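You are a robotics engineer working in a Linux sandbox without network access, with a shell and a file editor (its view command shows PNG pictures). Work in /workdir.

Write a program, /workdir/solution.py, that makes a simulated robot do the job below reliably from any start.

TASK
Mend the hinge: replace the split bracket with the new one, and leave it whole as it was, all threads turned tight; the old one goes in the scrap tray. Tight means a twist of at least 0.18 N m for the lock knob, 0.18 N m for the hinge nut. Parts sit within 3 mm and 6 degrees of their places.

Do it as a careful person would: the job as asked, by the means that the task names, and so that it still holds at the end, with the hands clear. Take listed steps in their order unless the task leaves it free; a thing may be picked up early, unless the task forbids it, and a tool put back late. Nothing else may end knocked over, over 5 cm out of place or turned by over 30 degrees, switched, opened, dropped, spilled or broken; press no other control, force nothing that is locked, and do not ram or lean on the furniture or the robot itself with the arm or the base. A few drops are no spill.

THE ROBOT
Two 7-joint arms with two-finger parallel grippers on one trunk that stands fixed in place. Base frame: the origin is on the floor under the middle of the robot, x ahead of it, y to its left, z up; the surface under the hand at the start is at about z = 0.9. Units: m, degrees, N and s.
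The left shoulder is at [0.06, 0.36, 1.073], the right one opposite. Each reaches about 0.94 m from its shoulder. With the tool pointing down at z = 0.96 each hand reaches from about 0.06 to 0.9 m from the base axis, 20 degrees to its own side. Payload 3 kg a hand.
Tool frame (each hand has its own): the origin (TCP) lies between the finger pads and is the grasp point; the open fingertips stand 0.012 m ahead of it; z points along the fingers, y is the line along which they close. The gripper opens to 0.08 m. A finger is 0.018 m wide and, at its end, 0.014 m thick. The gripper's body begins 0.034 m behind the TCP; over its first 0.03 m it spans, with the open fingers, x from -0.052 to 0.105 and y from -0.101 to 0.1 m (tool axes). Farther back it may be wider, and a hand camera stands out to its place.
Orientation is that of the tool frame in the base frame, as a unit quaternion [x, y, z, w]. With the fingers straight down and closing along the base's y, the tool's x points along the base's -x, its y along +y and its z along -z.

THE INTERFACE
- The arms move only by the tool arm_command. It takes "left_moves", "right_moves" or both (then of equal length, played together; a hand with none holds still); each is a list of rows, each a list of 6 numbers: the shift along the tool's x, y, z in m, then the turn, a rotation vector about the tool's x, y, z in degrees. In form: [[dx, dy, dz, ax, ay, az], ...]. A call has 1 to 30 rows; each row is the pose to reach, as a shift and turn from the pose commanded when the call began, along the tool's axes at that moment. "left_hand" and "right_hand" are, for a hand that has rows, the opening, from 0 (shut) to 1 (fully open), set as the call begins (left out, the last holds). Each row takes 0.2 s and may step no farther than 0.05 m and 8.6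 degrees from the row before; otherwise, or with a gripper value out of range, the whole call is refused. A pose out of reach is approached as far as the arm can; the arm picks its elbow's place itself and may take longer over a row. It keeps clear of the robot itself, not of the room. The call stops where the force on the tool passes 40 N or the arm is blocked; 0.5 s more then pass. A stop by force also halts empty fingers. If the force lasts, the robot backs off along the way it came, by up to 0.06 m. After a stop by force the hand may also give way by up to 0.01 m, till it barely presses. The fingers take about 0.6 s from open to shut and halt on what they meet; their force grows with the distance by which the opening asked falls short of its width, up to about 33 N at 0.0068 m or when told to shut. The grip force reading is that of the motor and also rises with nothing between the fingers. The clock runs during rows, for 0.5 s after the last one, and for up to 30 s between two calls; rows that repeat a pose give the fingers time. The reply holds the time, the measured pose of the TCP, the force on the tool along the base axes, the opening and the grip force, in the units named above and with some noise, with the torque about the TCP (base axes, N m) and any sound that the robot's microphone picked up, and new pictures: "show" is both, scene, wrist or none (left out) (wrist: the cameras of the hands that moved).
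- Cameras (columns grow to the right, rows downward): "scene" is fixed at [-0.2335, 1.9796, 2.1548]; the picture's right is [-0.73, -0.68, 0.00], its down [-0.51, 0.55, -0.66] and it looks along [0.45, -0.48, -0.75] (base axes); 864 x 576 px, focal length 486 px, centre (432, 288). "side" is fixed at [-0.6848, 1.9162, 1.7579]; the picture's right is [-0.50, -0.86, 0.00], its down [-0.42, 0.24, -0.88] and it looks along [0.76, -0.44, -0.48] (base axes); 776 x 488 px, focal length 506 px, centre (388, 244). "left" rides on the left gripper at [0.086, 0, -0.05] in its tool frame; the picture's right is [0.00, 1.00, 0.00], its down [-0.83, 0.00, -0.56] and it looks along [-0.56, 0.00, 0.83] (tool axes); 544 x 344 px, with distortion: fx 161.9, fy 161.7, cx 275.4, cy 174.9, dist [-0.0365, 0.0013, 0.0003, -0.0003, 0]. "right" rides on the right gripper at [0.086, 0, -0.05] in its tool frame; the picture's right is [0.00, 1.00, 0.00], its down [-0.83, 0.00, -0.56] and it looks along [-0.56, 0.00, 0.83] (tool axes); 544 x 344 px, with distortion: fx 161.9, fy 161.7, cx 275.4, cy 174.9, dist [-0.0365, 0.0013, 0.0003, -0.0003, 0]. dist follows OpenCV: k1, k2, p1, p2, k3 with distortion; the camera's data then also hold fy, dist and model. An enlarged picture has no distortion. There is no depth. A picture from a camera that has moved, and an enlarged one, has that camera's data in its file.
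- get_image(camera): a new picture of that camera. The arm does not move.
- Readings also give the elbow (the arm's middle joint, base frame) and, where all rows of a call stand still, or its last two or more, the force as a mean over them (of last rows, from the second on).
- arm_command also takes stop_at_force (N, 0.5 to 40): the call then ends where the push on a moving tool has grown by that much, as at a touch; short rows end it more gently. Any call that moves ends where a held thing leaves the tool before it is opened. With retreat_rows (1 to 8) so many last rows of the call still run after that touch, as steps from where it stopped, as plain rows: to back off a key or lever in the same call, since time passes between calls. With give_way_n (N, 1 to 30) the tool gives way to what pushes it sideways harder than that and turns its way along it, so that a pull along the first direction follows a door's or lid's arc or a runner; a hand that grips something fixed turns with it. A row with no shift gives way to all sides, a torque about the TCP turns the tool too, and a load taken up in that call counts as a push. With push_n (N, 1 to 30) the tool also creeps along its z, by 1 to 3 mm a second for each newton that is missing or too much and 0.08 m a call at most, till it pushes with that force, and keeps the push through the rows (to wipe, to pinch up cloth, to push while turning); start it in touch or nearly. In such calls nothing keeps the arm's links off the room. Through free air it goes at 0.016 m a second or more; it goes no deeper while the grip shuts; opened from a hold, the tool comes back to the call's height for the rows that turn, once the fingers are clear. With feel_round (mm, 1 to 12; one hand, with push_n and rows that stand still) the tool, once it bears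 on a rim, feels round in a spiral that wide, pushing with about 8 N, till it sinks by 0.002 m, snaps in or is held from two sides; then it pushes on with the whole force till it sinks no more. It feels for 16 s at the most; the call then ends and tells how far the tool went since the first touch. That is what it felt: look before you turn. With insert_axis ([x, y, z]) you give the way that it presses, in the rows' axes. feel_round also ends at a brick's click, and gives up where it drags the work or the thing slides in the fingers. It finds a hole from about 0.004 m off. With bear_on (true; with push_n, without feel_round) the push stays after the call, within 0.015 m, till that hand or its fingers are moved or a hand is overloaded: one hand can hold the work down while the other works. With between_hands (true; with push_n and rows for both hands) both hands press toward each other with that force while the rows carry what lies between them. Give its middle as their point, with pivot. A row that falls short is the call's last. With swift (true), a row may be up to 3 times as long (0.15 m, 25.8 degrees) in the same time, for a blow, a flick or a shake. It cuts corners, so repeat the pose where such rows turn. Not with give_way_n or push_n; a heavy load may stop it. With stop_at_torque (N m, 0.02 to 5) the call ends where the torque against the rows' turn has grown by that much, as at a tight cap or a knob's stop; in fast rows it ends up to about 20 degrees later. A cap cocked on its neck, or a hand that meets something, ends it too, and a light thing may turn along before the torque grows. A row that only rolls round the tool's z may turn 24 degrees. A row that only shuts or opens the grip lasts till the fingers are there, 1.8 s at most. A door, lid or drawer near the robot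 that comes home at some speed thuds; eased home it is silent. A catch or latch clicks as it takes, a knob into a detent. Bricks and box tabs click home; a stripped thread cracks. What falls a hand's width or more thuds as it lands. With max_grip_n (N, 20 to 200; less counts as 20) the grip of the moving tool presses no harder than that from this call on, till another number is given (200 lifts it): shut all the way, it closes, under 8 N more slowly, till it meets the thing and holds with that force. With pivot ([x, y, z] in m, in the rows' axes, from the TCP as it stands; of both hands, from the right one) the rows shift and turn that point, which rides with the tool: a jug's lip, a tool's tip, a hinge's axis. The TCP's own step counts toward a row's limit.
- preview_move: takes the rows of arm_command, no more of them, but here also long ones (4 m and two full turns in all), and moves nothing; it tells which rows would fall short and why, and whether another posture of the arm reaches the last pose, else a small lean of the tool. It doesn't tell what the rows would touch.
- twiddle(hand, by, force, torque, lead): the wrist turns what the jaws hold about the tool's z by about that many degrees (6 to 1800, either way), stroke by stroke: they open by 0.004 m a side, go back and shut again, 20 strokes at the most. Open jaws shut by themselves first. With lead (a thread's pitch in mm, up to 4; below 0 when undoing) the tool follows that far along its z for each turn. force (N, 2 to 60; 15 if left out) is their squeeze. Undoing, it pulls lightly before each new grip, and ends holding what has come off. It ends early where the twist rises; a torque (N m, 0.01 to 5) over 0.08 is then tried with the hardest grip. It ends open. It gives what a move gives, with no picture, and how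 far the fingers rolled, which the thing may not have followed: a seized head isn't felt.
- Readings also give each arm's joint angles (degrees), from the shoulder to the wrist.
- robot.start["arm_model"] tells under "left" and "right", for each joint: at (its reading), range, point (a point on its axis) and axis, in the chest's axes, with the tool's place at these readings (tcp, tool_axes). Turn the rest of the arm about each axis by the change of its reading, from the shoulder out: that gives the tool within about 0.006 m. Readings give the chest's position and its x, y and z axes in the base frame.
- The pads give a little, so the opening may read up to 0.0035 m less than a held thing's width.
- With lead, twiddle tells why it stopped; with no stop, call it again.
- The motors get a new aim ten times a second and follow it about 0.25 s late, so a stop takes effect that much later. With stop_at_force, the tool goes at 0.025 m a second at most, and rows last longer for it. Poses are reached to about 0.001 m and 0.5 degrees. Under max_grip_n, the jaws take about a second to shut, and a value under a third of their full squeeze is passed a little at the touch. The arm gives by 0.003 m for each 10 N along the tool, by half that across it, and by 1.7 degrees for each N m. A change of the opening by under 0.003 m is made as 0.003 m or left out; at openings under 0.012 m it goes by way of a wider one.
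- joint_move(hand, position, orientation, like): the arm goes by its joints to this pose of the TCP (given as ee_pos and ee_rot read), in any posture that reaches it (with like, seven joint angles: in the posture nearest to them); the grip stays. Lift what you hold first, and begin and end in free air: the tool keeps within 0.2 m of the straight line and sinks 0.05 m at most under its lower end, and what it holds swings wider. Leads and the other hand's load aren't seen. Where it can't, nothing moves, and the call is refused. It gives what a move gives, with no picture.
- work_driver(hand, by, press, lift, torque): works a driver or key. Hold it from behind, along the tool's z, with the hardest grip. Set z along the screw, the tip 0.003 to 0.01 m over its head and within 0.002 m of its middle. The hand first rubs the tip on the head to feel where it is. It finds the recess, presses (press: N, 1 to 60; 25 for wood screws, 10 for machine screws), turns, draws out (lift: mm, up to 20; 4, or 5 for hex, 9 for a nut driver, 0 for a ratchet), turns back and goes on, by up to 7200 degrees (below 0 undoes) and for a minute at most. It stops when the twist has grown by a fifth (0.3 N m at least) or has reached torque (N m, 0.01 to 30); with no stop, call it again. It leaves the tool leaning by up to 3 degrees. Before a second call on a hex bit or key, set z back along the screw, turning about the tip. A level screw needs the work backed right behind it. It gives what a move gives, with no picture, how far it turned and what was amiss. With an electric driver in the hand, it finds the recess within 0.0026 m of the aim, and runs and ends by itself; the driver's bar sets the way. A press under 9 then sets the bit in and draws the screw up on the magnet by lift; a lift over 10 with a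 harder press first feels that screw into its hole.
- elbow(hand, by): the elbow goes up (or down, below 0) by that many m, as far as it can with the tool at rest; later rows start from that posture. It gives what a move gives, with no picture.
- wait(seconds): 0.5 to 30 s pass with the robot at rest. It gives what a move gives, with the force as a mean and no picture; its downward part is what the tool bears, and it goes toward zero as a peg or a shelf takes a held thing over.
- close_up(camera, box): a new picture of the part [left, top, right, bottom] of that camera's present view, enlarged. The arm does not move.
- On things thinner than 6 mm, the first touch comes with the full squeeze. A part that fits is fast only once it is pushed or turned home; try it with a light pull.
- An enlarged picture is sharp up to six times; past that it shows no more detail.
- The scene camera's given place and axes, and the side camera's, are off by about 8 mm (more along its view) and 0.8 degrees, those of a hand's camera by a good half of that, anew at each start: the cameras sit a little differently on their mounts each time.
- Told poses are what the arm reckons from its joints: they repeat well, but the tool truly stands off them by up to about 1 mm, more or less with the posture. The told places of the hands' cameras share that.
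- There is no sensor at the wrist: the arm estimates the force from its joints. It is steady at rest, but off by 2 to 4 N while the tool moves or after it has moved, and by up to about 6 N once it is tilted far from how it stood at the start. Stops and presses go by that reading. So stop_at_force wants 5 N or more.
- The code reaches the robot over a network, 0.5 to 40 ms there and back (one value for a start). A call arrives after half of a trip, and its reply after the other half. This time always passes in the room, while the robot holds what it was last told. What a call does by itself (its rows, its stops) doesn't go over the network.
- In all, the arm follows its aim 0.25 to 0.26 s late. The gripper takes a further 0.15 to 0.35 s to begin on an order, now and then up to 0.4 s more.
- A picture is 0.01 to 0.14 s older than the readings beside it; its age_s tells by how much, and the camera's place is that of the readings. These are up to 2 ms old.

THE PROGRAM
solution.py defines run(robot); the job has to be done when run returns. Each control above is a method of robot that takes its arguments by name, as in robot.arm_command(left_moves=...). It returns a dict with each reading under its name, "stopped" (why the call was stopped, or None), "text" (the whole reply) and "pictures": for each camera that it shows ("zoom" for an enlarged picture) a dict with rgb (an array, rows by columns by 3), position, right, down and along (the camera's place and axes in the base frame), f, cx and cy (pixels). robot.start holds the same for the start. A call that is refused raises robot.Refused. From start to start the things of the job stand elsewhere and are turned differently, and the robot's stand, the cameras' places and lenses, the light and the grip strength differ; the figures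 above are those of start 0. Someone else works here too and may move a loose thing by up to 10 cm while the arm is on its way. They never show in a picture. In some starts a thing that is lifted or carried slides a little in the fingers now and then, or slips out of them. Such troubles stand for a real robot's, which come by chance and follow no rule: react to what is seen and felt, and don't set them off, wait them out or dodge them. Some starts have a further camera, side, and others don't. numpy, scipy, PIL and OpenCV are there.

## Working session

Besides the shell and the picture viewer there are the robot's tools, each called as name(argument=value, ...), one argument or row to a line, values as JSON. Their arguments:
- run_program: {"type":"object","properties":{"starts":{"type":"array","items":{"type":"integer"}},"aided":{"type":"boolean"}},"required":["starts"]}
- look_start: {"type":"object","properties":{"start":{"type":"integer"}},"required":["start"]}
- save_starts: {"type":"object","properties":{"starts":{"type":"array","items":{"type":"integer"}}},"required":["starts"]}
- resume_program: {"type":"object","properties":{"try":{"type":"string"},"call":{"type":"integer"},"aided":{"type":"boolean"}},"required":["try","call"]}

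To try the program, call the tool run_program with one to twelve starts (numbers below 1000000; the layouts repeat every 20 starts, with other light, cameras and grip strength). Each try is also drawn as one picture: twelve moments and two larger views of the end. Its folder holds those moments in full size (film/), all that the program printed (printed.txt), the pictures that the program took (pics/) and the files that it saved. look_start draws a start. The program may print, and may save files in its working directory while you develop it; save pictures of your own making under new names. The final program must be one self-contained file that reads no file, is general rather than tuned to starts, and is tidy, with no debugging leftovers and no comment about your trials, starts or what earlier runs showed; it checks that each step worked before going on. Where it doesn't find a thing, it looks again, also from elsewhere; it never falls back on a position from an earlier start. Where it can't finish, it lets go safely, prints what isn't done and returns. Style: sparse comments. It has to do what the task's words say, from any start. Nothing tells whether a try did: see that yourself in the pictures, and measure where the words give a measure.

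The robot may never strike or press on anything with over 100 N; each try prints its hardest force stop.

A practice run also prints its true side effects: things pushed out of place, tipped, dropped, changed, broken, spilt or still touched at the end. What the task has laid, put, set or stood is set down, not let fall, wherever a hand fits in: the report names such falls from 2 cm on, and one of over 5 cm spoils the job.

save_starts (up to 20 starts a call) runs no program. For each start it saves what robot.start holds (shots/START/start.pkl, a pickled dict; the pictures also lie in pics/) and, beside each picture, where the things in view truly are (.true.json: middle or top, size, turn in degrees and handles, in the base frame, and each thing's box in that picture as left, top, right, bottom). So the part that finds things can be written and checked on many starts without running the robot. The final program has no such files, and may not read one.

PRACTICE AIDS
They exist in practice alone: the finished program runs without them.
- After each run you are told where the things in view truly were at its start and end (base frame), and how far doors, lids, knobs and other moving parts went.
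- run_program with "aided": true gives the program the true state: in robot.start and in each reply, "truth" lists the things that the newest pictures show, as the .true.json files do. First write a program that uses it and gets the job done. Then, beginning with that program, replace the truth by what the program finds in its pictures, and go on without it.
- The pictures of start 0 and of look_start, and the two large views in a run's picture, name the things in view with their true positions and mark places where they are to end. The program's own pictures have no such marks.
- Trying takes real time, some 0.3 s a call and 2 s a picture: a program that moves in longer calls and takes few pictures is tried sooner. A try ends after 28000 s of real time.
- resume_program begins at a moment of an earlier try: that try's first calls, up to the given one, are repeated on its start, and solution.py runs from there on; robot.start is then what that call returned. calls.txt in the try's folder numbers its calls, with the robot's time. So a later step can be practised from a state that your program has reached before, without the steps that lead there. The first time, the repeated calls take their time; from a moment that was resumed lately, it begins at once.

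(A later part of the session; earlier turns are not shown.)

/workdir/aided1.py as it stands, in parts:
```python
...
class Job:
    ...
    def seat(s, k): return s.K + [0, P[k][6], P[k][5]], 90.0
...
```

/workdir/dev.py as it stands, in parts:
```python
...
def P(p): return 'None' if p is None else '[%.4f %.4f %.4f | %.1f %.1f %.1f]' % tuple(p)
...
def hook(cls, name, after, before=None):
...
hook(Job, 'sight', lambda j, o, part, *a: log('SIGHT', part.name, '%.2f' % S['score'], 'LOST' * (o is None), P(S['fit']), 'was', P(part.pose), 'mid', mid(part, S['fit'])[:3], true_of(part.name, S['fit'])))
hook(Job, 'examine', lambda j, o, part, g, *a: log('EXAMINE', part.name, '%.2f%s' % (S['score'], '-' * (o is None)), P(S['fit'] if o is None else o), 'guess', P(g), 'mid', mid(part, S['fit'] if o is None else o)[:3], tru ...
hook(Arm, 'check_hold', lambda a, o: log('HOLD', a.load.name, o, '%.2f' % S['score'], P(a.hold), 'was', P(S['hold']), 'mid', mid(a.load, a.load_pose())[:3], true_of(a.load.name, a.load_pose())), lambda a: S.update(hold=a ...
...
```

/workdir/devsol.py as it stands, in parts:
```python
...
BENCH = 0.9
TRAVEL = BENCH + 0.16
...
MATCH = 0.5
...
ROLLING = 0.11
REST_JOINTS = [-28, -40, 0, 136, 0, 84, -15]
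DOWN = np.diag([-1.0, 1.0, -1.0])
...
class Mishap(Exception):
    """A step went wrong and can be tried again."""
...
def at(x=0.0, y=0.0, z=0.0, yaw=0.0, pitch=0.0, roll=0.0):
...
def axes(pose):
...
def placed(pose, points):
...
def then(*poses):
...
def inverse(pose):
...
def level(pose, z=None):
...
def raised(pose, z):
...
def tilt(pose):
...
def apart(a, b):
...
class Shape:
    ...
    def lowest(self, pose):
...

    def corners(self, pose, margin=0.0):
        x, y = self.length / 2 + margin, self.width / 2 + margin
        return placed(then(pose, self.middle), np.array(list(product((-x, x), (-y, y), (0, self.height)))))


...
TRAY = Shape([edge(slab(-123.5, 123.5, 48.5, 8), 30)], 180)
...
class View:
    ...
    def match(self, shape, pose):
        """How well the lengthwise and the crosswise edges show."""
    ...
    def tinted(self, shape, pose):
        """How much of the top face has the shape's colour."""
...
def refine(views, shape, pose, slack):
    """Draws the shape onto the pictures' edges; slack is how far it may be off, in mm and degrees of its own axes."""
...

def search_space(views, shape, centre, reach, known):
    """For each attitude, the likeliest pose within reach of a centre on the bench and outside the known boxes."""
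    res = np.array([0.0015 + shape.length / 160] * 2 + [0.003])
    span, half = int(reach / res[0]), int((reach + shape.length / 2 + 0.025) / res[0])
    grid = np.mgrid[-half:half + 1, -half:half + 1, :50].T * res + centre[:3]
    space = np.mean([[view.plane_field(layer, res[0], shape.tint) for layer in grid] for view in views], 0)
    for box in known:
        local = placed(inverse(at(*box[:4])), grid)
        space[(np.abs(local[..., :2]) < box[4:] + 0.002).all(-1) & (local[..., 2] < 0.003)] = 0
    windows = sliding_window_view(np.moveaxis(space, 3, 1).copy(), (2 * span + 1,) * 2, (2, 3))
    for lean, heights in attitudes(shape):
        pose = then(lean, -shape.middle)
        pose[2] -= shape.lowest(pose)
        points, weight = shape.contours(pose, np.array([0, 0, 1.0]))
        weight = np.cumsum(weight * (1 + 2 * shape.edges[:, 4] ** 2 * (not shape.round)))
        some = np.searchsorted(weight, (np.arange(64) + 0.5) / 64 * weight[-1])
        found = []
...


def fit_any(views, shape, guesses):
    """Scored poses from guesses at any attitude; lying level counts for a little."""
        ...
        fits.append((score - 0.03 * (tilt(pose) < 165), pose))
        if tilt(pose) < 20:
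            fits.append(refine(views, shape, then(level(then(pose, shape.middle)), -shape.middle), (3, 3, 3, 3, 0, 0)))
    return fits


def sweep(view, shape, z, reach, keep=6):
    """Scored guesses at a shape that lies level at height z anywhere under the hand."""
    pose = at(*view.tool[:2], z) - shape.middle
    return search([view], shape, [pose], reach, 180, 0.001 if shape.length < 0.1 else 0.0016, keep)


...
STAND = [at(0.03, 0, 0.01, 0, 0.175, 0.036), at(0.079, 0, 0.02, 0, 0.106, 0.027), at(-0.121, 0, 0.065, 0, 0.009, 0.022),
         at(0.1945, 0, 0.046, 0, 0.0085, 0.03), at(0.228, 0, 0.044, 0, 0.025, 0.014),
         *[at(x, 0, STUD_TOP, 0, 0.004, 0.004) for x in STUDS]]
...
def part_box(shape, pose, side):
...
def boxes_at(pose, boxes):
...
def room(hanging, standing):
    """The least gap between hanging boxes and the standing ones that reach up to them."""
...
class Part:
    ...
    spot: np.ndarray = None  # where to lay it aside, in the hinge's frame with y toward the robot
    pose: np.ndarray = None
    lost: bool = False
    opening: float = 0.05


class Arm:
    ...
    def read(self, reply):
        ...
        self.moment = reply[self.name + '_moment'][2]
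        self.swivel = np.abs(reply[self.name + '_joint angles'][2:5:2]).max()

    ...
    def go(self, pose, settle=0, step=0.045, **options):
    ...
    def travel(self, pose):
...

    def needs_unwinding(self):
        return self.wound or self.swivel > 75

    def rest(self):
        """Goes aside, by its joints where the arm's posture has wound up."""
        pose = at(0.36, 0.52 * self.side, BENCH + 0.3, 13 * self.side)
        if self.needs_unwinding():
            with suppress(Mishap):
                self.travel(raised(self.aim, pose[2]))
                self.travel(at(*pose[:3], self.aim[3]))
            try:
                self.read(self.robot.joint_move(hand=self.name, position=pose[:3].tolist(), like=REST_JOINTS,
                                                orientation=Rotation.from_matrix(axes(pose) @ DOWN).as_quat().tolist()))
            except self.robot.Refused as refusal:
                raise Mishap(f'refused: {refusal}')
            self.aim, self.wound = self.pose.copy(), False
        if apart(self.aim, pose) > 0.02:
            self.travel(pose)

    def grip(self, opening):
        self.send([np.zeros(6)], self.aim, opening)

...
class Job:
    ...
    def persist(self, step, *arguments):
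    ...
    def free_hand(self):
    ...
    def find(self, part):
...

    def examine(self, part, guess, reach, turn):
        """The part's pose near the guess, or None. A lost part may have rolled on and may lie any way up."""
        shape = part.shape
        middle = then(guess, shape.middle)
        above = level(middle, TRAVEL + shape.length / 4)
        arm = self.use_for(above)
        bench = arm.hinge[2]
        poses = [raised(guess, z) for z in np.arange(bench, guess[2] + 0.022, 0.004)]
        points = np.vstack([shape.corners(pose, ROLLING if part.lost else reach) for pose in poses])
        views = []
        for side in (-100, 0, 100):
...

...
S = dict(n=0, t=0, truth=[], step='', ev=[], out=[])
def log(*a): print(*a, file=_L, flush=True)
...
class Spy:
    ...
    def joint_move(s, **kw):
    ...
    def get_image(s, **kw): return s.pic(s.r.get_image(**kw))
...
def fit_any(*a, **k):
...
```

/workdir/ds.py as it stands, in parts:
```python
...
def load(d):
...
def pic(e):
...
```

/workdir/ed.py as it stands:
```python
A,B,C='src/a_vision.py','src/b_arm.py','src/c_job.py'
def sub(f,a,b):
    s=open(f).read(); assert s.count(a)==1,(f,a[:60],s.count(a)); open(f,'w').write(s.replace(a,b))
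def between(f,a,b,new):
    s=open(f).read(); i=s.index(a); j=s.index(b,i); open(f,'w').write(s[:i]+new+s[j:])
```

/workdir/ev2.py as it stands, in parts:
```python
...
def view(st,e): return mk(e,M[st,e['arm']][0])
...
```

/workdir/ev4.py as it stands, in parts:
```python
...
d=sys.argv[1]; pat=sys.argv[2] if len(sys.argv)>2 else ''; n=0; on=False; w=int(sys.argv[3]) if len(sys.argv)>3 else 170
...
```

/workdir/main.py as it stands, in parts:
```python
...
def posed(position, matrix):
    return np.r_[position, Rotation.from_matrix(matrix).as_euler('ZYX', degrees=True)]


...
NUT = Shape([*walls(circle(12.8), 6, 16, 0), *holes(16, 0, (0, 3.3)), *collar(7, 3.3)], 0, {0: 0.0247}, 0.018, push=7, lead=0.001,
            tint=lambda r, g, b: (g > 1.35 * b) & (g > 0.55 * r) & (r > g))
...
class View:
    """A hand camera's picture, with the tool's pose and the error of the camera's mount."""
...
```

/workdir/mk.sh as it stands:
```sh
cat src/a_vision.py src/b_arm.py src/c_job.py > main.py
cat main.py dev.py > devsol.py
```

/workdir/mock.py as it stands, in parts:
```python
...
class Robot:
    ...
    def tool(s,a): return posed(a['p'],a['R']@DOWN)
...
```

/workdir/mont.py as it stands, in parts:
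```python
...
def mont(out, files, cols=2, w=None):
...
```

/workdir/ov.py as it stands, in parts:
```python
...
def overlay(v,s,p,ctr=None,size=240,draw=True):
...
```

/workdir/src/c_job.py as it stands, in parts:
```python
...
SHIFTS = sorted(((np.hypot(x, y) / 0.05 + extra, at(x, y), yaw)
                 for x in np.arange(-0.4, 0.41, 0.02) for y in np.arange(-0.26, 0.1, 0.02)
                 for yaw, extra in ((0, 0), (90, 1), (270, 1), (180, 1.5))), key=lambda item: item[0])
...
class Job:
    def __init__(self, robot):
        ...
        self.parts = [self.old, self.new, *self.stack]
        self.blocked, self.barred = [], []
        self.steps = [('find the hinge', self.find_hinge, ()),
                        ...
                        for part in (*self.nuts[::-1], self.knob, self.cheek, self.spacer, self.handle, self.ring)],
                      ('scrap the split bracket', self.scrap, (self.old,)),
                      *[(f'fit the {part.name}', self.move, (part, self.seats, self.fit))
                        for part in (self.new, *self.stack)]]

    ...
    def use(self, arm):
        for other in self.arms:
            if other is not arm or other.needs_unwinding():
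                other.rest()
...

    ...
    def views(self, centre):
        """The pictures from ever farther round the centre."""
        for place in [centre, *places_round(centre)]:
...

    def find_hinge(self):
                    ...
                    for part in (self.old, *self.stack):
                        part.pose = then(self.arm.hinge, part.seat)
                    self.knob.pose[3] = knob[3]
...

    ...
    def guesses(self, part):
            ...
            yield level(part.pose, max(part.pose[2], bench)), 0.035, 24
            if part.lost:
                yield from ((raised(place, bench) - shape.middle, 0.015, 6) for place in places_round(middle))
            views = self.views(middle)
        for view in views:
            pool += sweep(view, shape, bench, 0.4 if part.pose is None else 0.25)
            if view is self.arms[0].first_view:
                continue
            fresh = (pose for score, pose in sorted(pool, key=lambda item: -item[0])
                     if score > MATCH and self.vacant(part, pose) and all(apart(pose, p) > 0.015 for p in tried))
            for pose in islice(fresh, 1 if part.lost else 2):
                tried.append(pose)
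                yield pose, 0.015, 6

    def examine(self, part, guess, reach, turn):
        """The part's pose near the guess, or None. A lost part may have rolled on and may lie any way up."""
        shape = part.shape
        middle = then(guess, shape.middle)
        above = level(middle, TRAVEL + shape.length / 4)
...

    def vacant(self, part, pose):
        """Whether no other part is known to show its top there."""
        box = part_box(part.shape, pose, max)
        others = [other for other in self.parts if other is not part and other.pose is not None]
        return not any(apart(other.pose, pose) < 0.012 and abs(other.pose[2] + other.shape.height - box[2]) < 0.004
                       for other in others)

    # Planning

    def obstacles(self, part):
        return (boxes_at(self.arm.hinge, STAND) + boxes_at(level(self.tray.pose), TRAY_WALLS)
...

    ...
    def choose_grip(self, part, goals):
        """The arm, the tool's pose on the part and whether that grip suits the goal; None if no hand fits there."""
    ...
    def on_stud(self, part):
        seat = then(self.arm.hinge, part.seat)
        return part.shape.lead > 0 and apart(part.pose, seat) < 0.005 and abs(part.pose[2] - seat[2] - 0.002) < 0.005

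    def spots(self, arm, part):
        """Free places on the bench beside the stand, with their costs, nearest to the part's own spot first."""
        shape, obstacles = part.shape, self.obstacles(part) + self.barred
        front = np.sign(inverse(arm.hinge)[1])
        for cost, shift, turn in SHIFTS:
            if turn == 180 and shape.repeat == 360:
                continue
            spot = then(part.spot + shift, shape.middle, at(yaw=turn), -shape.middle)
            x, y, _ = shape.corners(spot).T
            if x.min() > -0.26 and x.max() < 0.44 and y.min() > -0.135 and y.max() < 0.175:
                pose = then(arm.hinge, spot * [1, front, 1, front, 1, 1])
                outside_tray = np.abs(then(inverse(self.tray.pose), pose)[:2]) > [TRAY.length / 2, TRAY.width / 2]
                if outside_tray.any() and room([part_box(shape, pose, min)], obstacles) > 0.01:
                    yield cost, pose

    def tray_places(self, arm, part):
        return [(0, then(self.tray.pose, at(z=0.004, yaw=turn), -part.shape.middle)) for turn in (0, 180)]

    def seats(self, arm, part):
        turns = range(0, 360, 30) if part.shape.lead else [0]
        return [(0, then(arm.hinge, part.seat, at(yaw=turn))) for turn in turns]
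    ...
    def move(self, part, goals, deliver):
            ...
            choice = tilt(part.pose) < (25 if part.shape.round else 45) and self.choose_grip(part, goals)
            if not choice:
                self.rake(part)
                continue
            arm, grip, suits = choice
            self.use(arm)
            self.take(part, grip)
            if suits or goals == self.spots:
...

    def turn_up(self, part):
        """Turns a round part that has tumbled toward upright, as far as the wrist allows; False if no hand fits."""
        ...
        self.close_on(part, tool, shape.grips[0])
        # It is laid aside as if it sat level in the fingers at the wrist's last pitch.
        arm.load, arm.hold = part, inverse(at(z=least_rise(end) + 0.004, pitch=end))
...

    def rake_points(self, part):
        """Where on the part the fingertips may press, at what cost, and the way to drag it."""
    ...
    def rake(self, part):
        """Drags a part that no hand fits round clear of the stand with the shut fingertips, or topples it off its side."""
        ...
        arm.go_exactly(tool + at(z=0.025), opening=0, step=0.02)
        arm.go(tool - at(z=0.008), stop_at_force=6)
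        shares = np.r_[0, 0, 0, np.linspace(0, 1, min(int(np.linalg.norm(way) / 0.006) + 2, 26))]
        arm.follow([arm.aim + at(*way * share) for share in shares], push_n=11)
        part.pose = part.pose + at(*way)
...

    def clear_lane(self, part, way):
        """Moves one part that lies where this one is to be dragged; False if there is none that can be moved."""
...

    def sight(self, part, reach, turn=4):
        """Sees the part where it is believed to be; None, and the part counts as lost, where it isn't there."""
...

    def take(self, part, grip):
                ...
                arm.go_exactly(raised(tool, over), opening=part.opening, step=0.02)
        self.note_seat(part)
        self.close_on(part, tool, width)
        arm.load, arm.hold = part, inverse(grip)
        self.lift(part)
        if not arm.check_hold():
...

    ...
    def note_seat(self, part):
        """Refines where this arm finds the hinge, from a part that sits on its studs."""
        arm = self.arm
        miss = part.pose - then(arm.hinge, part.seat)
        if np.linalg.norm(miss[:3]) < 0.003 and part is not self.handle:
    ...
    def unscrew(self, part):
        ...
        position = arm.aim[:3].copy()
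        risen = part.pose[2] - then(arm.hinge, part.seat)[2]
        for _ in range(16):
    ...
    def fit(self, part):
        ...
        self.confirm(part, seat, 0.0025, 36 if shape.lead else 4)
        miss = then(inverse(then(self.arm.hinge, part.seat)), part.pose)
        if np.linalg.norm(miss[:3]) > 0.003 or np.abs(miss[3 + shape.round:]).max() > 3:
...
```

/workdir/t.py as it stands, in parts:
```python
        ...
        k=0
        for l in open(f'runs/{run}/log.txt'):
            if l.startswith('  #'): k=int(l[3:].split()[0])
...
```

View /workdir/v/a.png

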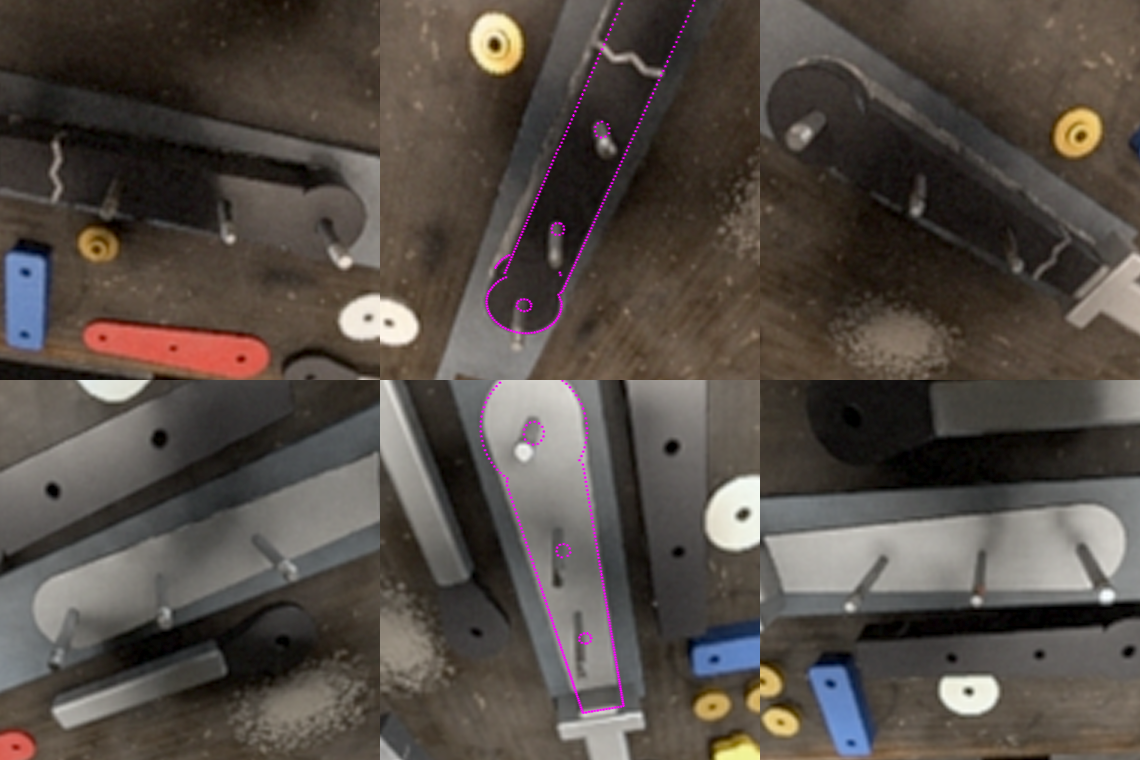

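```bash
cd /workdir && cp -r src src_bak2 && cat > e7.py <<'E'
from ed import *
# vision
sub(A,"""def search_space(views, shape, centre, reach, known):""","""def inside(points, boxes, margin):
    \"\"\"Which points lie in or under one of the boxes, widened by the margin.\"\"\"
    found = False
    for box in boxes:
        local = placed(inverse(at(*box[:4])), points)
        found = found | (np.abs(local[..., :2]) < box[4:] + margin).all(-1) & (local[..., 2] < 1.5 * margin)
    return found


def search_space(views, shape, centre, reach, known):""")
between(A,"    for box in known:\n","    windows = sliding","    space[inside(grid, known, 0.002)] = 0\n")
sub(A,"""        if tilt(pose) < 20:
            fits.append(refine(views, shape, then(level(then(pose, shape.middle)), -shape.middle), (3, 3, 3, 3, 0, 0)))
    return fits
""","""        if tilt(pose) < 20:
            fits.append(refine(views, shape, shape.levelled(pose), (3, 3, 3, 3, 0, 0)))
    return fits


def fit_resting(views, shape, pose):
    \"\"\"The fit at a height where the shape would rest, which counts for a little more.\"\"\"
    score, pose = refine(views, shape, pose, (2, 2, 0, 2, 0, 0))
    return score + 0.04, pose
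""")
sub(A,"""    def corners(self, pose, margin=0.0):""","""    def levelled(self, pose, z=None):
        return then(level(then(pose, self.middle), z), -self.middle)

    def corners(self, pose, margin=0.0):""")
# arm
sub(B,"[2:5:2]).max()","[:5:2]).max()")
between(B,"    def needs_unwinding(self):","    def grip(self, opening):",'''    def rest(self):
        """Goes aside, and there unwinds its joints where they have wound up."""
        pose = at(0.36, 0.52 * self.side, BENCH + 0.3, 13 * self.side)
        if apart(self.aim, pose) > 0.02:
            self.travel(raised(self.aim, pose[2]))
            with suppress(Mishap):
                self.travel(pose)
        if self.wound or self.swivel > 70 or apart(self.aim, pose) > 0.02:
            turn = Rotation.from_matrix(axes(pose) @ DOWN).as_quat()
            try:
                self.read(self.robot.joint_move(hand=self.name, position=pose[:3].tolist(), orientation=turn.tolist(),
                                                like=REST_JOINTS))
            except self.robot.Refused as refusal:
                raise Mishap(f'refused: {refusal}')
            self.aim, self.wound = self.pose.copy(), False

''')
sub(B,"            self.travel(raised(self.aim, pose[2]))\n            with suppress(Mishap):\n","            with suppress(Mishap):\n                self.travel(raised(self.aim, pose[2]))\n")
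sub(C,"other.needs_unwinding():","other.wound or other.swivel > 135:")
# examine
between(C,"        if part.lost:\n            fits += fit_any","    def vacant(self",'''        if part.lost:
            guesses = search_space(views, shape, level(middle, bench), ROLLING, self.obstacles(part))
            fits += fit_any(views, shape, guesses)
            fits += [fit_resting(views, shape, shape.levelled(pose, bench)) for score, pose in fits
                     if score > MATCH and tilt(pose) < 20 and abs(then(pose, shape.middle)[2] - bench) < 0.007]
            if not shape.lead and apart(guess, self.seat(part)) < 0.02:
                fits.append(fit_resting(views, shape, self.seat(part)))
        for score, pose in sorted(fits, key=lambda item: -item[0]):
            if score < MATCH + (0.1 if part.lost else 0.15):
                break
            if tilt(pose) < (20 if shape.lead else 3):
                pose = level(pose, bench if abs(pose[2] - bench) < 0.003 else None)
            if max(view.tinted(shape, pose) for view in views) > 0.4 and self.vacant(part, pose):
                return pose
        return None

''')
between(C,"    def vacant(self","    # Planning",'''    def vacant(self, part, pose):
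        """Whether the part can be there: not sunk into the bench or the stand, nor where another shows its top."""
        shape, hinge = part.shape, self.arm.hinge
        sunk = inside(placed(pose, shape.edges[:, :3]), boxes_at(hinge, STAND), -0.003).mean() > 0.1
        top = part_box(shape, pose, max)[2]
        return not (sunk or shape.lowest(pose) < hinge[2] - 0.003 or any(
            apart(other.pose, pose) < 0.012 and abs(other.pose[2] + other.shape.height - top) < 0.004
            for other in self.parts if other is not part and other.pose is not None))

''')
sub(C,"""    def obstacles(self, part):""","""    def seat(self, part):
        return then(self.arm.hinge, part.seat)

    def obstacles(self, part):""")
sub(C,"""        seat = then(self.arm.hinge, part.seat)
        return part.shape.lead > 0""","""        seat = self.seat(part)
        return part.shape.lead > 0""")
sub(C,"part.pose = then(self.arm.hinge, part.seat)","part.pose = self.seat(part)")
sub(C,"miss = part.pose - then(arm.hinge, part.seat)","miss = part.pose - self.seat(part)")
sub(C,"part.pose[2] - then(arm.hinge, part.seat)[2]","part.pose[2] - self.seat(part)[2]")
sub(C,"inverse(then(self.arm.hinge, part.seat))","inverse(self.seat(part))")
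# deferral
sub(C,"self.blocked, self.barred = [], []","self.blocked, self.barred, self.strays = [], [], {}")
sub(C,"""(self.old,)),
""","""(self.old,)),
                      ('gather the parts that fell', self.gather, ()),
""")
sub(C,"""            if not choice:
                self.rake(part)
                continue
""","""            if not choice:
                if self.put_off(part):
                    return
                self.make_room(part)
                continue
""")
sub(C,"""    def turn_up(self, part):""",'''    def put_off(self, part):
        """Leaves a part that fell close beside the hinge till the stand is bare, and keeps its lane free."""
        low = part.shape.lowest(part.pose) < self.arm.hinge[2] + 0.018
        stacked = part is not self.old and apart(self.old.pose, self.seat(self.old)) < 0.01
        if low and stacked and part not in self.strays:
            self.strays[part] = self.lane(part, self.rake_points(part)[1])
            return True
        return False

    def gather(self):
        for part in sorted(self.strays, key=lambda part: -part_box(part.shape, part.pose, max)[2]):
            part.lost = True
            self.move(part, self.spots, self.lay_aside)
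            del self.strays[part]

    def make_room(self, part):
        """Clears the way to a part that no hand fits round."""
        if apart(part.pose, self.seat(part)) > 0.008 or part.shape.lowest(part.pose) < self.seat(part)[2] - 0.008:
            return self.rake(part)
        self.gather()
        self.blocked.clear()
        part.lost = True

    def turn_up(self, part):''')
between(C,"    def clear_lane(self","    def sight(self",'''    def lane(self, part, way):
        return [part_box(part.shape, part.pose + at(*way * share), max) + at(pitch=0.02, roll=0.02) for share in (0.5, 1)]

    def clear_lane(self, part, way):
        """Moves one part that lies where this one is to be dragged; False if there is none that can be moved."""
        lane = self.strays[part] = self.lane(part, way)
        for other in self.parts:
            box = part_box(other.shape, other.pose, min)
            in_way = other is not part and box[2] < BENCH + 0.003 and room([box], lane) < 0
            if in_way and not other.lost and self.choose_grip(other, self.spots):
                part.lost = True
                self.move(other, self.spots, self.lay_aside)
                return True
        return False

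''')
sub(C,"            self.move(part, self.spots, self.lay_aside)\n            del self.strays[part]\n","            self.move(part, self.spots, self.lay_aside)\n")
sub(C,"""        arm.load, arm.hold = part, inverse(grip)
""","""        self.strays.pop(part, None)
        arm.load, arm.hold = part, inverse(grip)
""")
sub(C,"""        # It is laid aside as if""","""        self.strays.pop(part, None)
        # It is laid aside as if""")
between(C,"    def spots(self","    def tray_places(",'''    def spots(self, arm, part):
        """Free places on the bench beside the stand, with their costs, nearest to the part's own spot first."""
        shape, obstacles = part.shape, self.obstacles(part) + self.barred
        lanes = [box for other, lane in self.strays.items() if other is not part for box in lane]
        front = np.sign(inverse(arm.hinge)[1])
        for cost, shift, turn in SHIFTS:
            if turn == 180 and shape.repeat == 360:
                continue
            spot = then(part.spot + shift, shape.middle, at(yaw=turn), -shape.middle)
            x, y, _ = shape.corners(spot).T
            if x.min() > -0.26 and x.max() < 0.44 and y.min() > -0.135 and y.max() < 0.175:
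                pose = then(arm.hinge, spot * [1, front, 1, front, 1, 1])
                box = part_box(shape, pose, min)
                outside_tray = np.abs(then(inverse(self.tray.pose), pose)[:2]) > [TRAY.length / 2, TRAY.width / 2]
                if outside_tray.any() and room([box], obstacles) > 0.01 and not (lanes and room([box], lanes) < 0):
                    yield cost, pose
        if part.origin is not None:
            yield np.nextafter(SHIFTS[-1][0], 99), part.origin

''')
sub(B,"    pose: np.ndarray = None\n","    pose: np.ndarray = None\n    origin: np.ndarray = None  # where it last lay level on the bench\n")
sub(C,"""        self.note_seat(part)
        self.close_on""","""        self.note_seat(part)
        part.origin = part.pose if tilt(part.pose) < 3 and part.pose[2] < arm.hinge[2] + 0.003 else None
        self.close_on""")
sub(C,"np.nextafter(SHIFTS[-1][0], 99)","SHIFTS[-1][0]")
# rake
sub(C,"""        arm.go(tool - at(z=0.008), stop_at_force=6)
""","""        if not any(arm.go(tool - at(z=0.006), stop_at_force=7) or arm.pose[2] < tool[2] + 0.004 for _ in range(3)):
            raise Mishap(f'the fingers met something over the {part.name}')
""")
sub(C,"push_n=11)","push_n=11, stop_at_force=20)")
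E
python3 e7.py && sh mk.sh && grep -n "def rake" -A28 src/c_job.py | sed -n 17,50p; cat > state.py <<'E'
"""state.py run call -> solution.py that resumes the drop experiment there"""
import sys,re,ds,numpy as np
run,N=sys.argv[1],int(sys.argv[2]); extra=sys.argv[3] if len(sys.argv)>3 else ''
n=0; poses={}; hinge={}; mount={}; lost=None; step=None; after=False; arm='right'
num=lambda t:[float(x) for x in t.replace('|','').split()]
for l in open(f'runs/{run}/log.txt'):
    m=re.match(r'  #(\d+) (\d+s (.))?',l)
    if m:
        n=int(m[1])
        if m[3] and n<=N: arm={'l':'left','r':'right'}[m[3]]
    if n>N:
        m=re.match(r'EXAMINE (.*?) \d.* guess \[(.*?)\]',l)
        if m and m[1]==lost: poses[lost]=num(m[2]); break
        continue
    if l.startswith('STEP'): step=l[5:].split(' /')[0]
    m=re.match(r'(SIGHT|EXAMINE) (.*?) \d\.\d\d +\[(.*?)\]',l)
    if m: poses[m[2]]=num(m[3])
    m=re.match(r'HINGE (\w+) \[(.*?)\]',l) or re.match(r'CAL (\w+) .*\] \[(.*?)\]',l)
    if m: hinge[m[1]]=num(m[2])
    if l.startswith('DROP'): lost=l[5:].split(' at ')[0]
for e in ds.load('runs/'+run):
    if e['n']<=N: mount[e['arm']]=e['mount'].tolist()
    if 'dist' in e['pic']: lens={k:(v.tolist() if hasattr(v,'tolist') else v) for k,v in e['pic'].items() if k!='rgb'}
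try: lens
except NameError:
    import pickle; lens={k:(v.tolist() if hasattr(v,'tolist') else v) for k,v in pickle.load(open('shots/%d/start.pkl'%(int(run.split('start')[1])%20),'rb'))['pictures']['left'].items() if k!='rgb'}
open('solution.py','w').write(open('devsol.py').read()+f'''
STATE={dict(poses=poses,hinge=hinge,mount=mount,lost=lost,step=step,arm=arm)!r}
STEPS=1
{extra}
def run(robot):
    spy=Spy(robot); spy.start=dict(robot.wait(seconds=0.5)); spy.start['pictures']={{a:robot.get_image(camera=a)['pictures'][a] for a in ('left','right')}}
    J=Job(spy)
    for a in J.arms:
        a.mount,a.hinge=np.array(STATE['mount'][a.name]),np.array(STATE['hinge'][a.name])
        if a.name==STATE['arm']: J.arm=a
    for p in J.parts+[J.tray]:
        p.pose=np.array(STATE['poses'][p.name]) if p.name in STATE['poses'] else J.seat(p); p.lost=p.name==STATE['lost']
    while J.steps[0][0]!=STATE['step']: J.steps.pop(0)
    J.steps=J.steps[:STEPS]
    try: J.run()
    except Exception: log(traceback.format_exc()); print(traceback.format_exc()[-300:])
    print('t %.0f' % S['t'], '; '.join(S['ev'])[:420])
''')
print(step,lost,arm)
E
for s in 10 11 14 15; do python3 ev4.py 012_start$s '' 110 | grep -B3 TURN_UP | grep -v 'MISHAP\|ANY\|JOINT\|^--' | sed "s/^/$s: /"; grep -B12 -h TURN_UP runs/012_start$s/log.txt >/dev/null; python3 ev4.py 012_start$s '' 80 | grep DROP | awk '{printf "%s:%s ", $1,$3}'; echo; done
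```

```text
387-
388:    def rake(self, part):
389-        """Drags a part that no hand fits round clear of the stand with the shut fingertips, or topples it off its side."""
390-        points, way = self.rake_points(part)
391-        if self.clear_lane(part, way):
392-            return
393-        obstacles, options = self.obstacles(part), []
394-        for arm, (cost, point), turn, lean in product(self.arms, points, (0, 180), TILTS):
395-            edge_x = 0.009 * (-np.sign(lean) if lean else np.cos(np.radians(turn)) * (tilt(part.pose) > 45))
396-            tool = then(at(*point, bearing(at(), way) + turn, lean), at(edge_x, 0, 0.012))
397-            strain = max(self.strain(arm, tool + at(*way * share), 0, obstacles) for share in (0, 0.5, 1))
398-            options.append((cost + strain, arm, tool))
399-        cost, arm, tool = min(options, key=lambda item: item[0])
400-        if cost > 2 * TOO_HARD:
401-            raise Unfinished(f'the {part.name} lies out of reach')
402-        self.use(arm).travel(raised(tool, TRAVEL))
403-        part.lost = True
404-        arm.go_exactly(tool + at(z=0.025), opening=0, step=0.02)
405-        if not any(arm.go(tool - at(z=0.006), stop_at_force=7) or arm.pose[2] < tool[2] + 0.004 for _ in range(3)):
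406-            raise Mishap(f'the fingers met something over the {part.name}')
407-        shares = np.r_[0, 0, 0, np.linspace(0, 1, min(int(np.linalg.norm(way) / 0.006) + 2, 26))]
408-        arm.follow([arm.aim + at(*way * share) for share in shares], push_n=11, stop_at_force=20)
409-        part.pose = part.pose + at(*way)
410-        arm.go_to_height(TRAVEL)
411-        arm.grip(0.05)
412-
413-    def lane(self, part, way):
414-        return [part_box(part.shape, part.pose + at(*way * share), max) + at(pitch=0.02, roll=0.02) for share in (0.5, 1)]
415-
416-    def clear_lane(self, part, way):
10: 473 EXAMINE ring 0.55 [505 -065 909 | -30 -25 12] mid [ 503 -065 913] TRUE [0.505 -0.065 0.912] yaw -75 tilt 24
10: 473 TURN_UP ring [505 -065 909 | -30 -25 12]
89:nut 163:nut 237:knob 281:cheek 342:spacer 416:handle 463:ring 497:bracket 
11: 200 EXAMINE nut 0.41 [411 155 916 | -60 2 -174] mid [412 0.156 908] TRUE [0.412 0.156 0.908] yaw 164 tilt 180
11: 200 TURN_UP nut [411 155 916 | -60 2 -174]
11: 306 EXAMINE cheek 0.94 [453 003 904 | 94 0 0] mid [450 057 908] TRUE [0.451 0.057 0.911] yaw -86 tilt 22
11: 306 RAKE cheek [453 003 904 | 94 0 0]
11: 306 TURN_UP nut [411 155 916 | -60 2 -174]
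11: 504 EXAMINE ring 0.53 [581 -031 922 | -79 89 100] mid [ 577 -031 922] TRUE [0.578 -0.031 0.922] yaw -91 tilt 90
11: 504 TURN_UP ring [581 -031 922 | -79 89 100]
91:nut 166:nut 235:knob 296:cheek 320:spacer 380:handle 426:ring 523:bracket 
14: 123 EXAMINE nut 0.85 [579 180 902 | 74 35 7] mid [582 184 908] TRUE [0.583 0.184 0.91] yaw -10 tilt 40
14: 123 TURN_UP nut [579 180 902 | 74 35 7]
14: 167 EXAMINE nut 0.73 [580 181 900 | -147 -27 12] mid [582 185 907] TRUE [0.583 0.184 0.91] yaw -10 tilt 40
14: 167 TURN_UP nut [580 181 900 | -147 -27 12]
14: 211 EXAMINE knob 0.90 [594 067 903 | 129 42 -0] mid [589 073 911] TRUE [0.59 0.074 0.914] yaw 84 tilt 47
14: 211 TURN_UP knob [594 067 903 | 129 42 -0]
88:nut 156:nut 200:knob 225:cheek 247:spacer 291:handle 336:ring 452:bracket 
15: 476 EXAMINE ring 0.57 [634 -115 931 | -119 58 8] mid [ 632 -118 933] TRUE [0.632 -0.117 0.935] yaw -89 tilt 60
15: 476 TURN_UP ring [634 -115 931 | -119 58 8]
86:nut 173:nut 239:knob 289:cheek 349:spacer 393:handle 466:ring 495:bracket 
```

```bash
cd /workdir && cat > e8.py <<'E'
from ed import *
between(C,"    def vacant(self","    # Planning",'''    def vacant(self, part, pose):
        """Whether the part can be there: not sunk into the bench or the stand, nor where another is known to be."""
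        shape, hinge = part.shape, self.arm.hinge
        if shape.lowest(pose) < hinge[2] - 0.003:
            return False
        if inside(placed(pose, shape.edges[:, :3]), boxes_at(hinge, STAND), -0.003).mean() > 0.1:
            return False
        others = [(other.shape, other.pose) for other in self.parts if other is not part and other.pose is not None]
        gaps = [placed(pose, np.array([0, 0, shape.height * share])) - placed(p, np.array([0, 0, s.height * share]))
                for s, p in others for share in (0.5, 1)]
        return not any(np.linalg.norm(gap / [0.012, 0.012, 0.005]) < 1 for gap in gaps)

''')
E
python3 e8.py && sh mk.sh && python3 state.py 012_start11 166
```

```text
take off the inner hinge nut inner hinge nut right
```

resume_program(
  try="012_start11",
  call=166,
  aided=true,
)

```text
start 11: the program ran to its end; ended at 484 s after 131 calls; force stops 0; side effects: none; picture: runs/013_start11/film.png
truly, at the start (base frame, m): bracket middle [0.478, 0.469, 0.914], turned -135.0 degrees; friction ring middle [0.505, 0.01, 0.952], turned -90.0 degrees; spacer block middle [0.505, 0.097, 0.959], turned -90.0 degrees; handle arm middle [0.505, -0.064, 0.963], turned -90.0 degrees; hinge cheek middle [0.505, 0.064, 0.974], turned -90.0 degrees; lock knob middle [0.505, 0.008, 0.99], turned -90.0 degrees; hinge nut middle [0.505, 0.068, 0.986], turned -90.0 degrees; hinge nut middle [0.505, 0.126, 0.986], turned -90.0 degrees; split bracket middle [0.505, 0.087, 0.934], turned -90.0 degrees; hinge scrap top [0.44, -0.34, 0.904], turned -90.0 degrees; sanding block middle [0.67, -0.25, 0.915], turned -10.0 degrees; black filler strip middle [0.7, -0.146, 0.907], turned 9.0 degrees; black filler strip middle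 [0.7, -0.124, 0.907], turned 6.0 degrees; black filler strip middle [0.7, -0.102, 0.907], turned 3.0 degrees; hinge stand middle [0.505, 0.065, 0.943], turned -90.0 degrees; cracked cart bracket middle [0.68, 0.301, 0.919], turned -82.0 degrees
truly, at the end (base frame, m): bracket middle [0.478, 0.469, 0.914], turned -135.0 degrees; friction ring middle [0.505, 0.01, 0.952], turned -90.0 degrees; spacer block middle [0.505, 0.097, 0.959], turned -90.0 degrees; handle arm middle [0.505, -0.064, 0.963], turned -90.0 degrees; hinge cheek middle [0.505, 0.064, 0.974], turned -90.0 degrees; lock knob middle [0.505, 0.008, 0.99], turned -90.0 degrees; hinge nut middle [0.426, 0.16, 0.908], turned 156.0 degrees; hinge nut middle [0.419, 0.235, 0.908], turned 22.0 degrees; split bracket middle [0.505, 0.087, 0.934], turned -90.0 degrees; hinge scrap top [0.44, -0.34, 0.904], turned -90.0 degrees; scrap tray middle [0.44, -0.34, 0.915], turned -90.0 degrees; vice jaw middle [0.373, 0.825, 0.977], slid to 0.0 (shut 0.0, open 0.08); vice screw bar middle [0.262, 0.825, 0.952], turned to 0.0 degrees (shut 0.0, open 200.0); centre punch middle [0.648, 0.55, 0.906], turned -10.0 degrees; burred long bolt middle [0.68, 0.49, 0.906], turned 5.0 degrees
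truly, parts that move: vice jaw slides from 0 (shut) to 80 (open) mm: 0 at the start, 0 to 0 on the way, 0 at the end; vice screw bar turns from 0 (shut) to 200 (open) degrees: 0 at the start, 0 to 0 on the way, 0 at the end
Stopped: the inner hinge nut isn't where it was. Not done: take off the inner hinge nut.
t 484 #14 inner hinge nut isn't where it was; #29 inner hinge nut isn't where it was; #43 inner hinge nut isn't where it was; #55 inner hinge nut isn't where it was; #69 inner hinge nut isn't where it was; #83 inner hinge nut isn't where it was; #97 inner hinge nut isn't where it was; #111 inner hinge nut isn't where it was; #125 inner hinge nut isn't where it was
```

```bash
cd /workdir; python3 ev4.py 013_start11 '' 150 | head -12; cat > t.py <<'E'
from main import *
import ds,sys
from ov import overlay
from mont import mont
np.set_printoptions(precision=4,suppress=True,linewidth=200)
D=ds.load('runs/013_start11'); ims=[]
for e in D[:6]:
    v=View(ds.pic(e),e['tool'],e['mount']); t=[t for t in e['truth'] if t['name']=='hinge nut']; print(e['n'],[(x['centre'],x['tilt']) for x in t])
    ims.append(overlay(v,NUT,at(.426,.16,.9),size=220,draw=False))
mont('v/a.png',ims,6,220)
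E
OMP_NUM_THREADS=1 python3 t.py
```

```text
8 ANY 0.76 [454 070 900 | -179 24 2] flat 0.77
8 EXAMINE nut 0.77 [448 071 900 | -135 0 0] mid [448 071 908] TRUE [0.449 0.072 0.908] yaw 144 tilt 180
8 TAKE nut right [0 315 45] [448 071 900 | -135 0 0]
14 SIGHT nut 0.23 LOST [452 075 900 | 180 0 0] was [448 071 900 | 180 0 0] mid [452 075 908] TRUE [0.426 0.16 0.908] yaw 156 tilt 180
14 MISHAP the nut isn't where it was
22 ANY 0.85 [425 159 916 | 60 -5 179] flat 0.37
22 EXAMINE nut 0.37 [426 159 900 | -45 0 0] mid [426 159 908] TRUE [0.426 0.16 0.908] yaw 156 tilt 180
22 TAKE nut right [0 30 0] [426 159 900 | -45 0 0]
29 SIGHT nut 0.44 LOST [425 160 900 | -15 0 0] was [423 160 900 | -15 0 0] mid [425 160 908] TRUE [0.426 0.16 0.908] yaw 156 tilt 180
29 MISHAP the nut isn't where it was
36 ANY 0.96 [426 160 896 | -149 0 0] flat 0.95
36 EXAMINE nut 0.95 [425 159 900 | 75 0 0] mid [425 159 908] TRUE [0.426 0.16 0.908] yaw 156 tilt 180
4 [([0.449, 0.072, 0.908], 180), ([0.419, 0.235, 0.908], 0)]
6 [([0.449, 0.072, 0.908], 180), ([0.419, 0.235, 0.908], 0)]
8 [([0.449, 0.072, 0.908], 180), ([0.419, 0.235, 0.908], 0)]
10 [([0.449, 0.072, 0.908], 180), ([0.419, 0.235, 0.908], 0)]
14 [([0.426, 0.16, 0.908], 180), ([0.419, 0.235, 0.908], 0)]
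18 [([0.426, 0.16, 0.908], 180), ([0.419, 0.235, 0.908], 0)]
```

View /workdir/v/a.png

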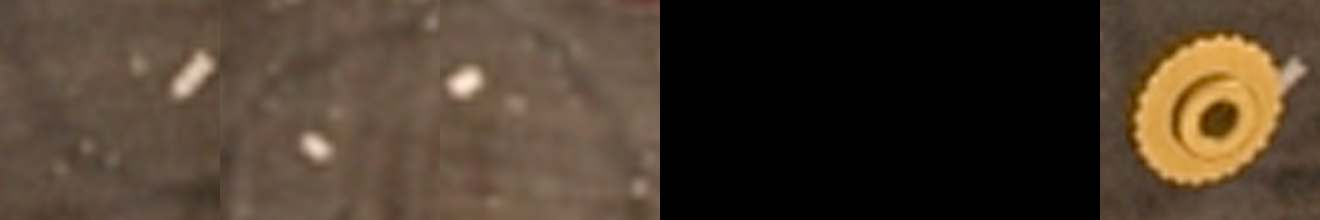

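```bash
cd /workdir && cat > t.py <<'E'
from main import *
import ds,sys
from ov import overlay
from mont import mont
np.set_printoptions(precision=2,suppress=True,linewidth=200)
D=ds.load('runs/013_start11'); ims=[]
for n in (8,22,36):
    E=[e for e in D if n-5<e['n']<=n]; V=[View(ds.pic(e),e['tool'],e['mount']) for e in E]; c=[t for t in E[-1]['truth'] if t['name']=='hinge nut'][0]['centre']; z=E[0]['hinge'][2]
    for name,p in (('up',at(*c[:2],z)),('down',at(*c[:2],z+.016,0,0,180))):
        s,p=refine(V,NUT,p,(2,2,0,2,0,0)); print(n,name,'%.2f'%s,[v.match(NUT,p) for v in V],'mm/px %.2f'%(1000*np.linalg.norm(V[0].eye-p[:3])/V[0].picture['f']))
        if n==22: ims+=[overlay(v,NUT,p,size=220) for v in V]
mont('v/a.png',ims,6,220)
E
OMP_NUM_THREADS=1 python3 t.py
```

```text
8 up 0.78 [array([1., 1.]), array([0.85, 0.93]), array([0.51, 0.42])] mm/px 1.48
8 down 0.70 [array([0.92, 0.92]), array([0.76, 0.81]), array([0.43, 0.47])] mm/px 1.38
22 up 0.87 [array([0.76, 0.82]), array([0.89, 0.94]), array([0.97, 0.95])] mm/px 1.08
22 down 0.84 [array([0.91, 0.88]), array([0.86, 0.81]), array([0.76, 0.84])] mm/px 1.02
36 up 0.90 [array([0.96, 0.94]), array([0.93, 0.96]), array([0.87, 0.79])] mm/px 1.09
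36 down 0.89 [array([0.85, 0.89]), array([0.89, 0.92]), array([0.93, 0.89])] mm/px 1.03
```

View /workdir/v/a.png

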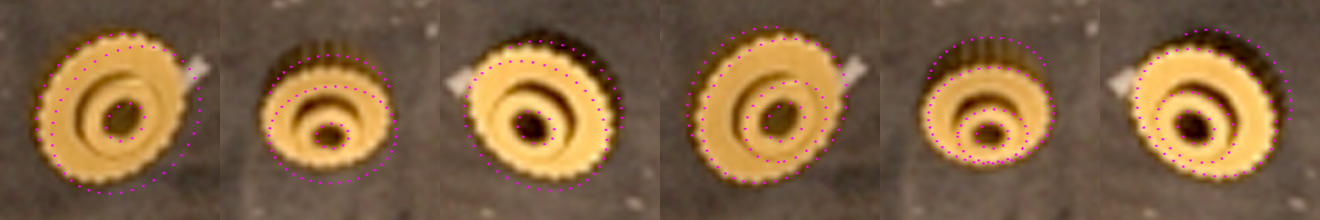

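```bash
cd /workdir && cat > e9.py <<'E'
from ed import *
sub(C,'''    def examine(self, part, guess, reach, turn):
        """The part's pose near the guess, or None. A lost part may have rolled on and may lie any way up."""
''','''    def examine(self, part, guess, reach, turn):
        """The part's pose near the guess, or None. A lost part may have rolled on and may lie any way up."""
        pose = self.survey(part, guess, reach, turn, ROLLING if part.lost else 0)
        if part.lost and pose is not None:
            pose = self.survey(part, pose, 0.01, 4, 0.012)
        return pose

    def survey(self, part, guess, reach, turn, tumble):
        """Fits the part to three views: lying like the guess within reach of it, or any way up within tumble."""
''')
sub(C,"shape.corners(pose, ROLLING if part.lost else reach)","shape.corners(pose, max(tumble, reach))")
sub(C,"""        if part.lost:
            guesses = search_space(views, shape, level(middle, bench), ROLLING, self.obstacles(part))
""","""        if tumble:
            guesses = search_space(views, shape, level(middle, bench), tumble, self.obstacles(part))
""")
sub(C,"(0.1 if part.lost else 0.15)","(0.05 if tumble else 0.15)")
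sub(C,"""        middle = then(guess, shape.middle)
        above""","""        middle = at(*shape.corners(guess).mean(0))
        above""")
sub(C,"search_space(views, shape, level(middle, bench), tumble","search_space(views, shape, raised(middle, bench), tumble")
sub(C,"above = level(middle, TRAVEL","above = raised(middle, TRAVEL")
s=open('dev.py').read().replace("hook(Job, 'examine'","hook(Job, 'survey'").replace("""'%.2f%s' % (S['score'], '-' * (o is None))""","""'%.2f%s' % (S['score'], '-' * (o is None))""")
open('dev.py','w').write(s)
E
python3 e9.py && sh mk.sh && cat > t.py <<'E'
import mock, main as m, numpy as np, sys, traceback
from mock import *
# run turn_up / rake / put_off through the mock to catch errors
r=Robot(3,0); J=m.Job(r)
for name,step,a in J.steps[:5]: J.persist(step,*a)
H=J.arm.hinge; nut=J.nuts[0]
for pose in (at(.2,.11,.016,0,0,180),at(.05,.09,.0128,30,90,0),at(.05,.05,.004,80,40,0)):
    nut.pose=then(H,pose); nut.lost=False
    try: print(J.turn_up(nut))
    except m.Mishap as e: print('mishap',e); J.free_hand()
for part,pose in ((J.spacer,at(.25,.11,.013,10,0,90)),(J.ring,at(-.03,.04,.01)),(J.handle,at(0,.1,.011,0,0,-90))):
    part.pose=then(H,pose); part.lost=False
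    try: print(part.name,J.put_off(part)); J.make_room(part); print('raked')
    except (m.Mishap,m.Unfinished) as e: print('mishap',e); J.free_hand()
for part in (nut,J.cheek): part.pose=r.P['nutA' if part is nut else 'cheek']+at(.01); part.lost=True; J.find(part); print(part.pose)
print(r.ev)
E
OMP_NUM_THREADS=1 timeout 550 python3 t.py; (cat devsol.py exp_drop.py; echo "SEED=1; WHEN=('take off','scrap'); STOP='fit'; GUESSES=4") > solution.py
```

```text
mishap the fingers missed the inner hinge nut
False
False
spacer block True
raked
friction ring True
raked
handle arm True
raked
[  0.33117868   0.23519356   0.89980306 -24.06289498   0.
   0.        ]
[4.54972407e-01 1.02566064e-02 9.69803062e-01 9.00216733e+01
 0.00000000e+00 0.00000000e+00]
[]
/workdir/main.py:62: UserWarning: Gimbal lock detected. Setting third angle to zero since it is not possible to uniquely determine all angles.
  return reduce(lambda a, b: posed(placed(a, b[:3]), axes(a) @ axes(b)), poses)
```

```bash
cd /workdir && cat > e10.py <<'E'
from ed import *
sub(A,"""    return np.r_[position, Rotation.from_matrix(matrix).as_euler('ZYX', degrees=True)]
""","""    yaw = np.arctan2(matrix[1, 0], matrix[0, 0])
    ahead, left = np.array([[np.cos(yaw), np.sin(yaw)], [-np.sin(yaw), np.cos(yaw)]]) @ matrix[:2]
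    return np.r_[position, np.degrees([yaw, np.arctan2(-matrix[2, 0], ahead[0]), np.arctan2(-left[2], left[1])])]
""")
E
python3 e10.py && sh mk.sh && python3 -c "
from main import *
R=Rotation.random(500).as_matrix(); print(max(np.abs(axes(posed([0,0,0],r))-r).max() for r in [*R,axes(at(0,0,0,30,90,20))]), posed([0,0,0],axes(at(0,0,0,30,-20,170))))"; (cat devsol.py exp_drop.py; echo "SEED=1; WHEN=('take off','scrap'); STOP='fit'; GUESSES=4") > solution.py
```

```text
7.771561172376096e-16 [  0.   0.   0.  30. -20. 170.]
```

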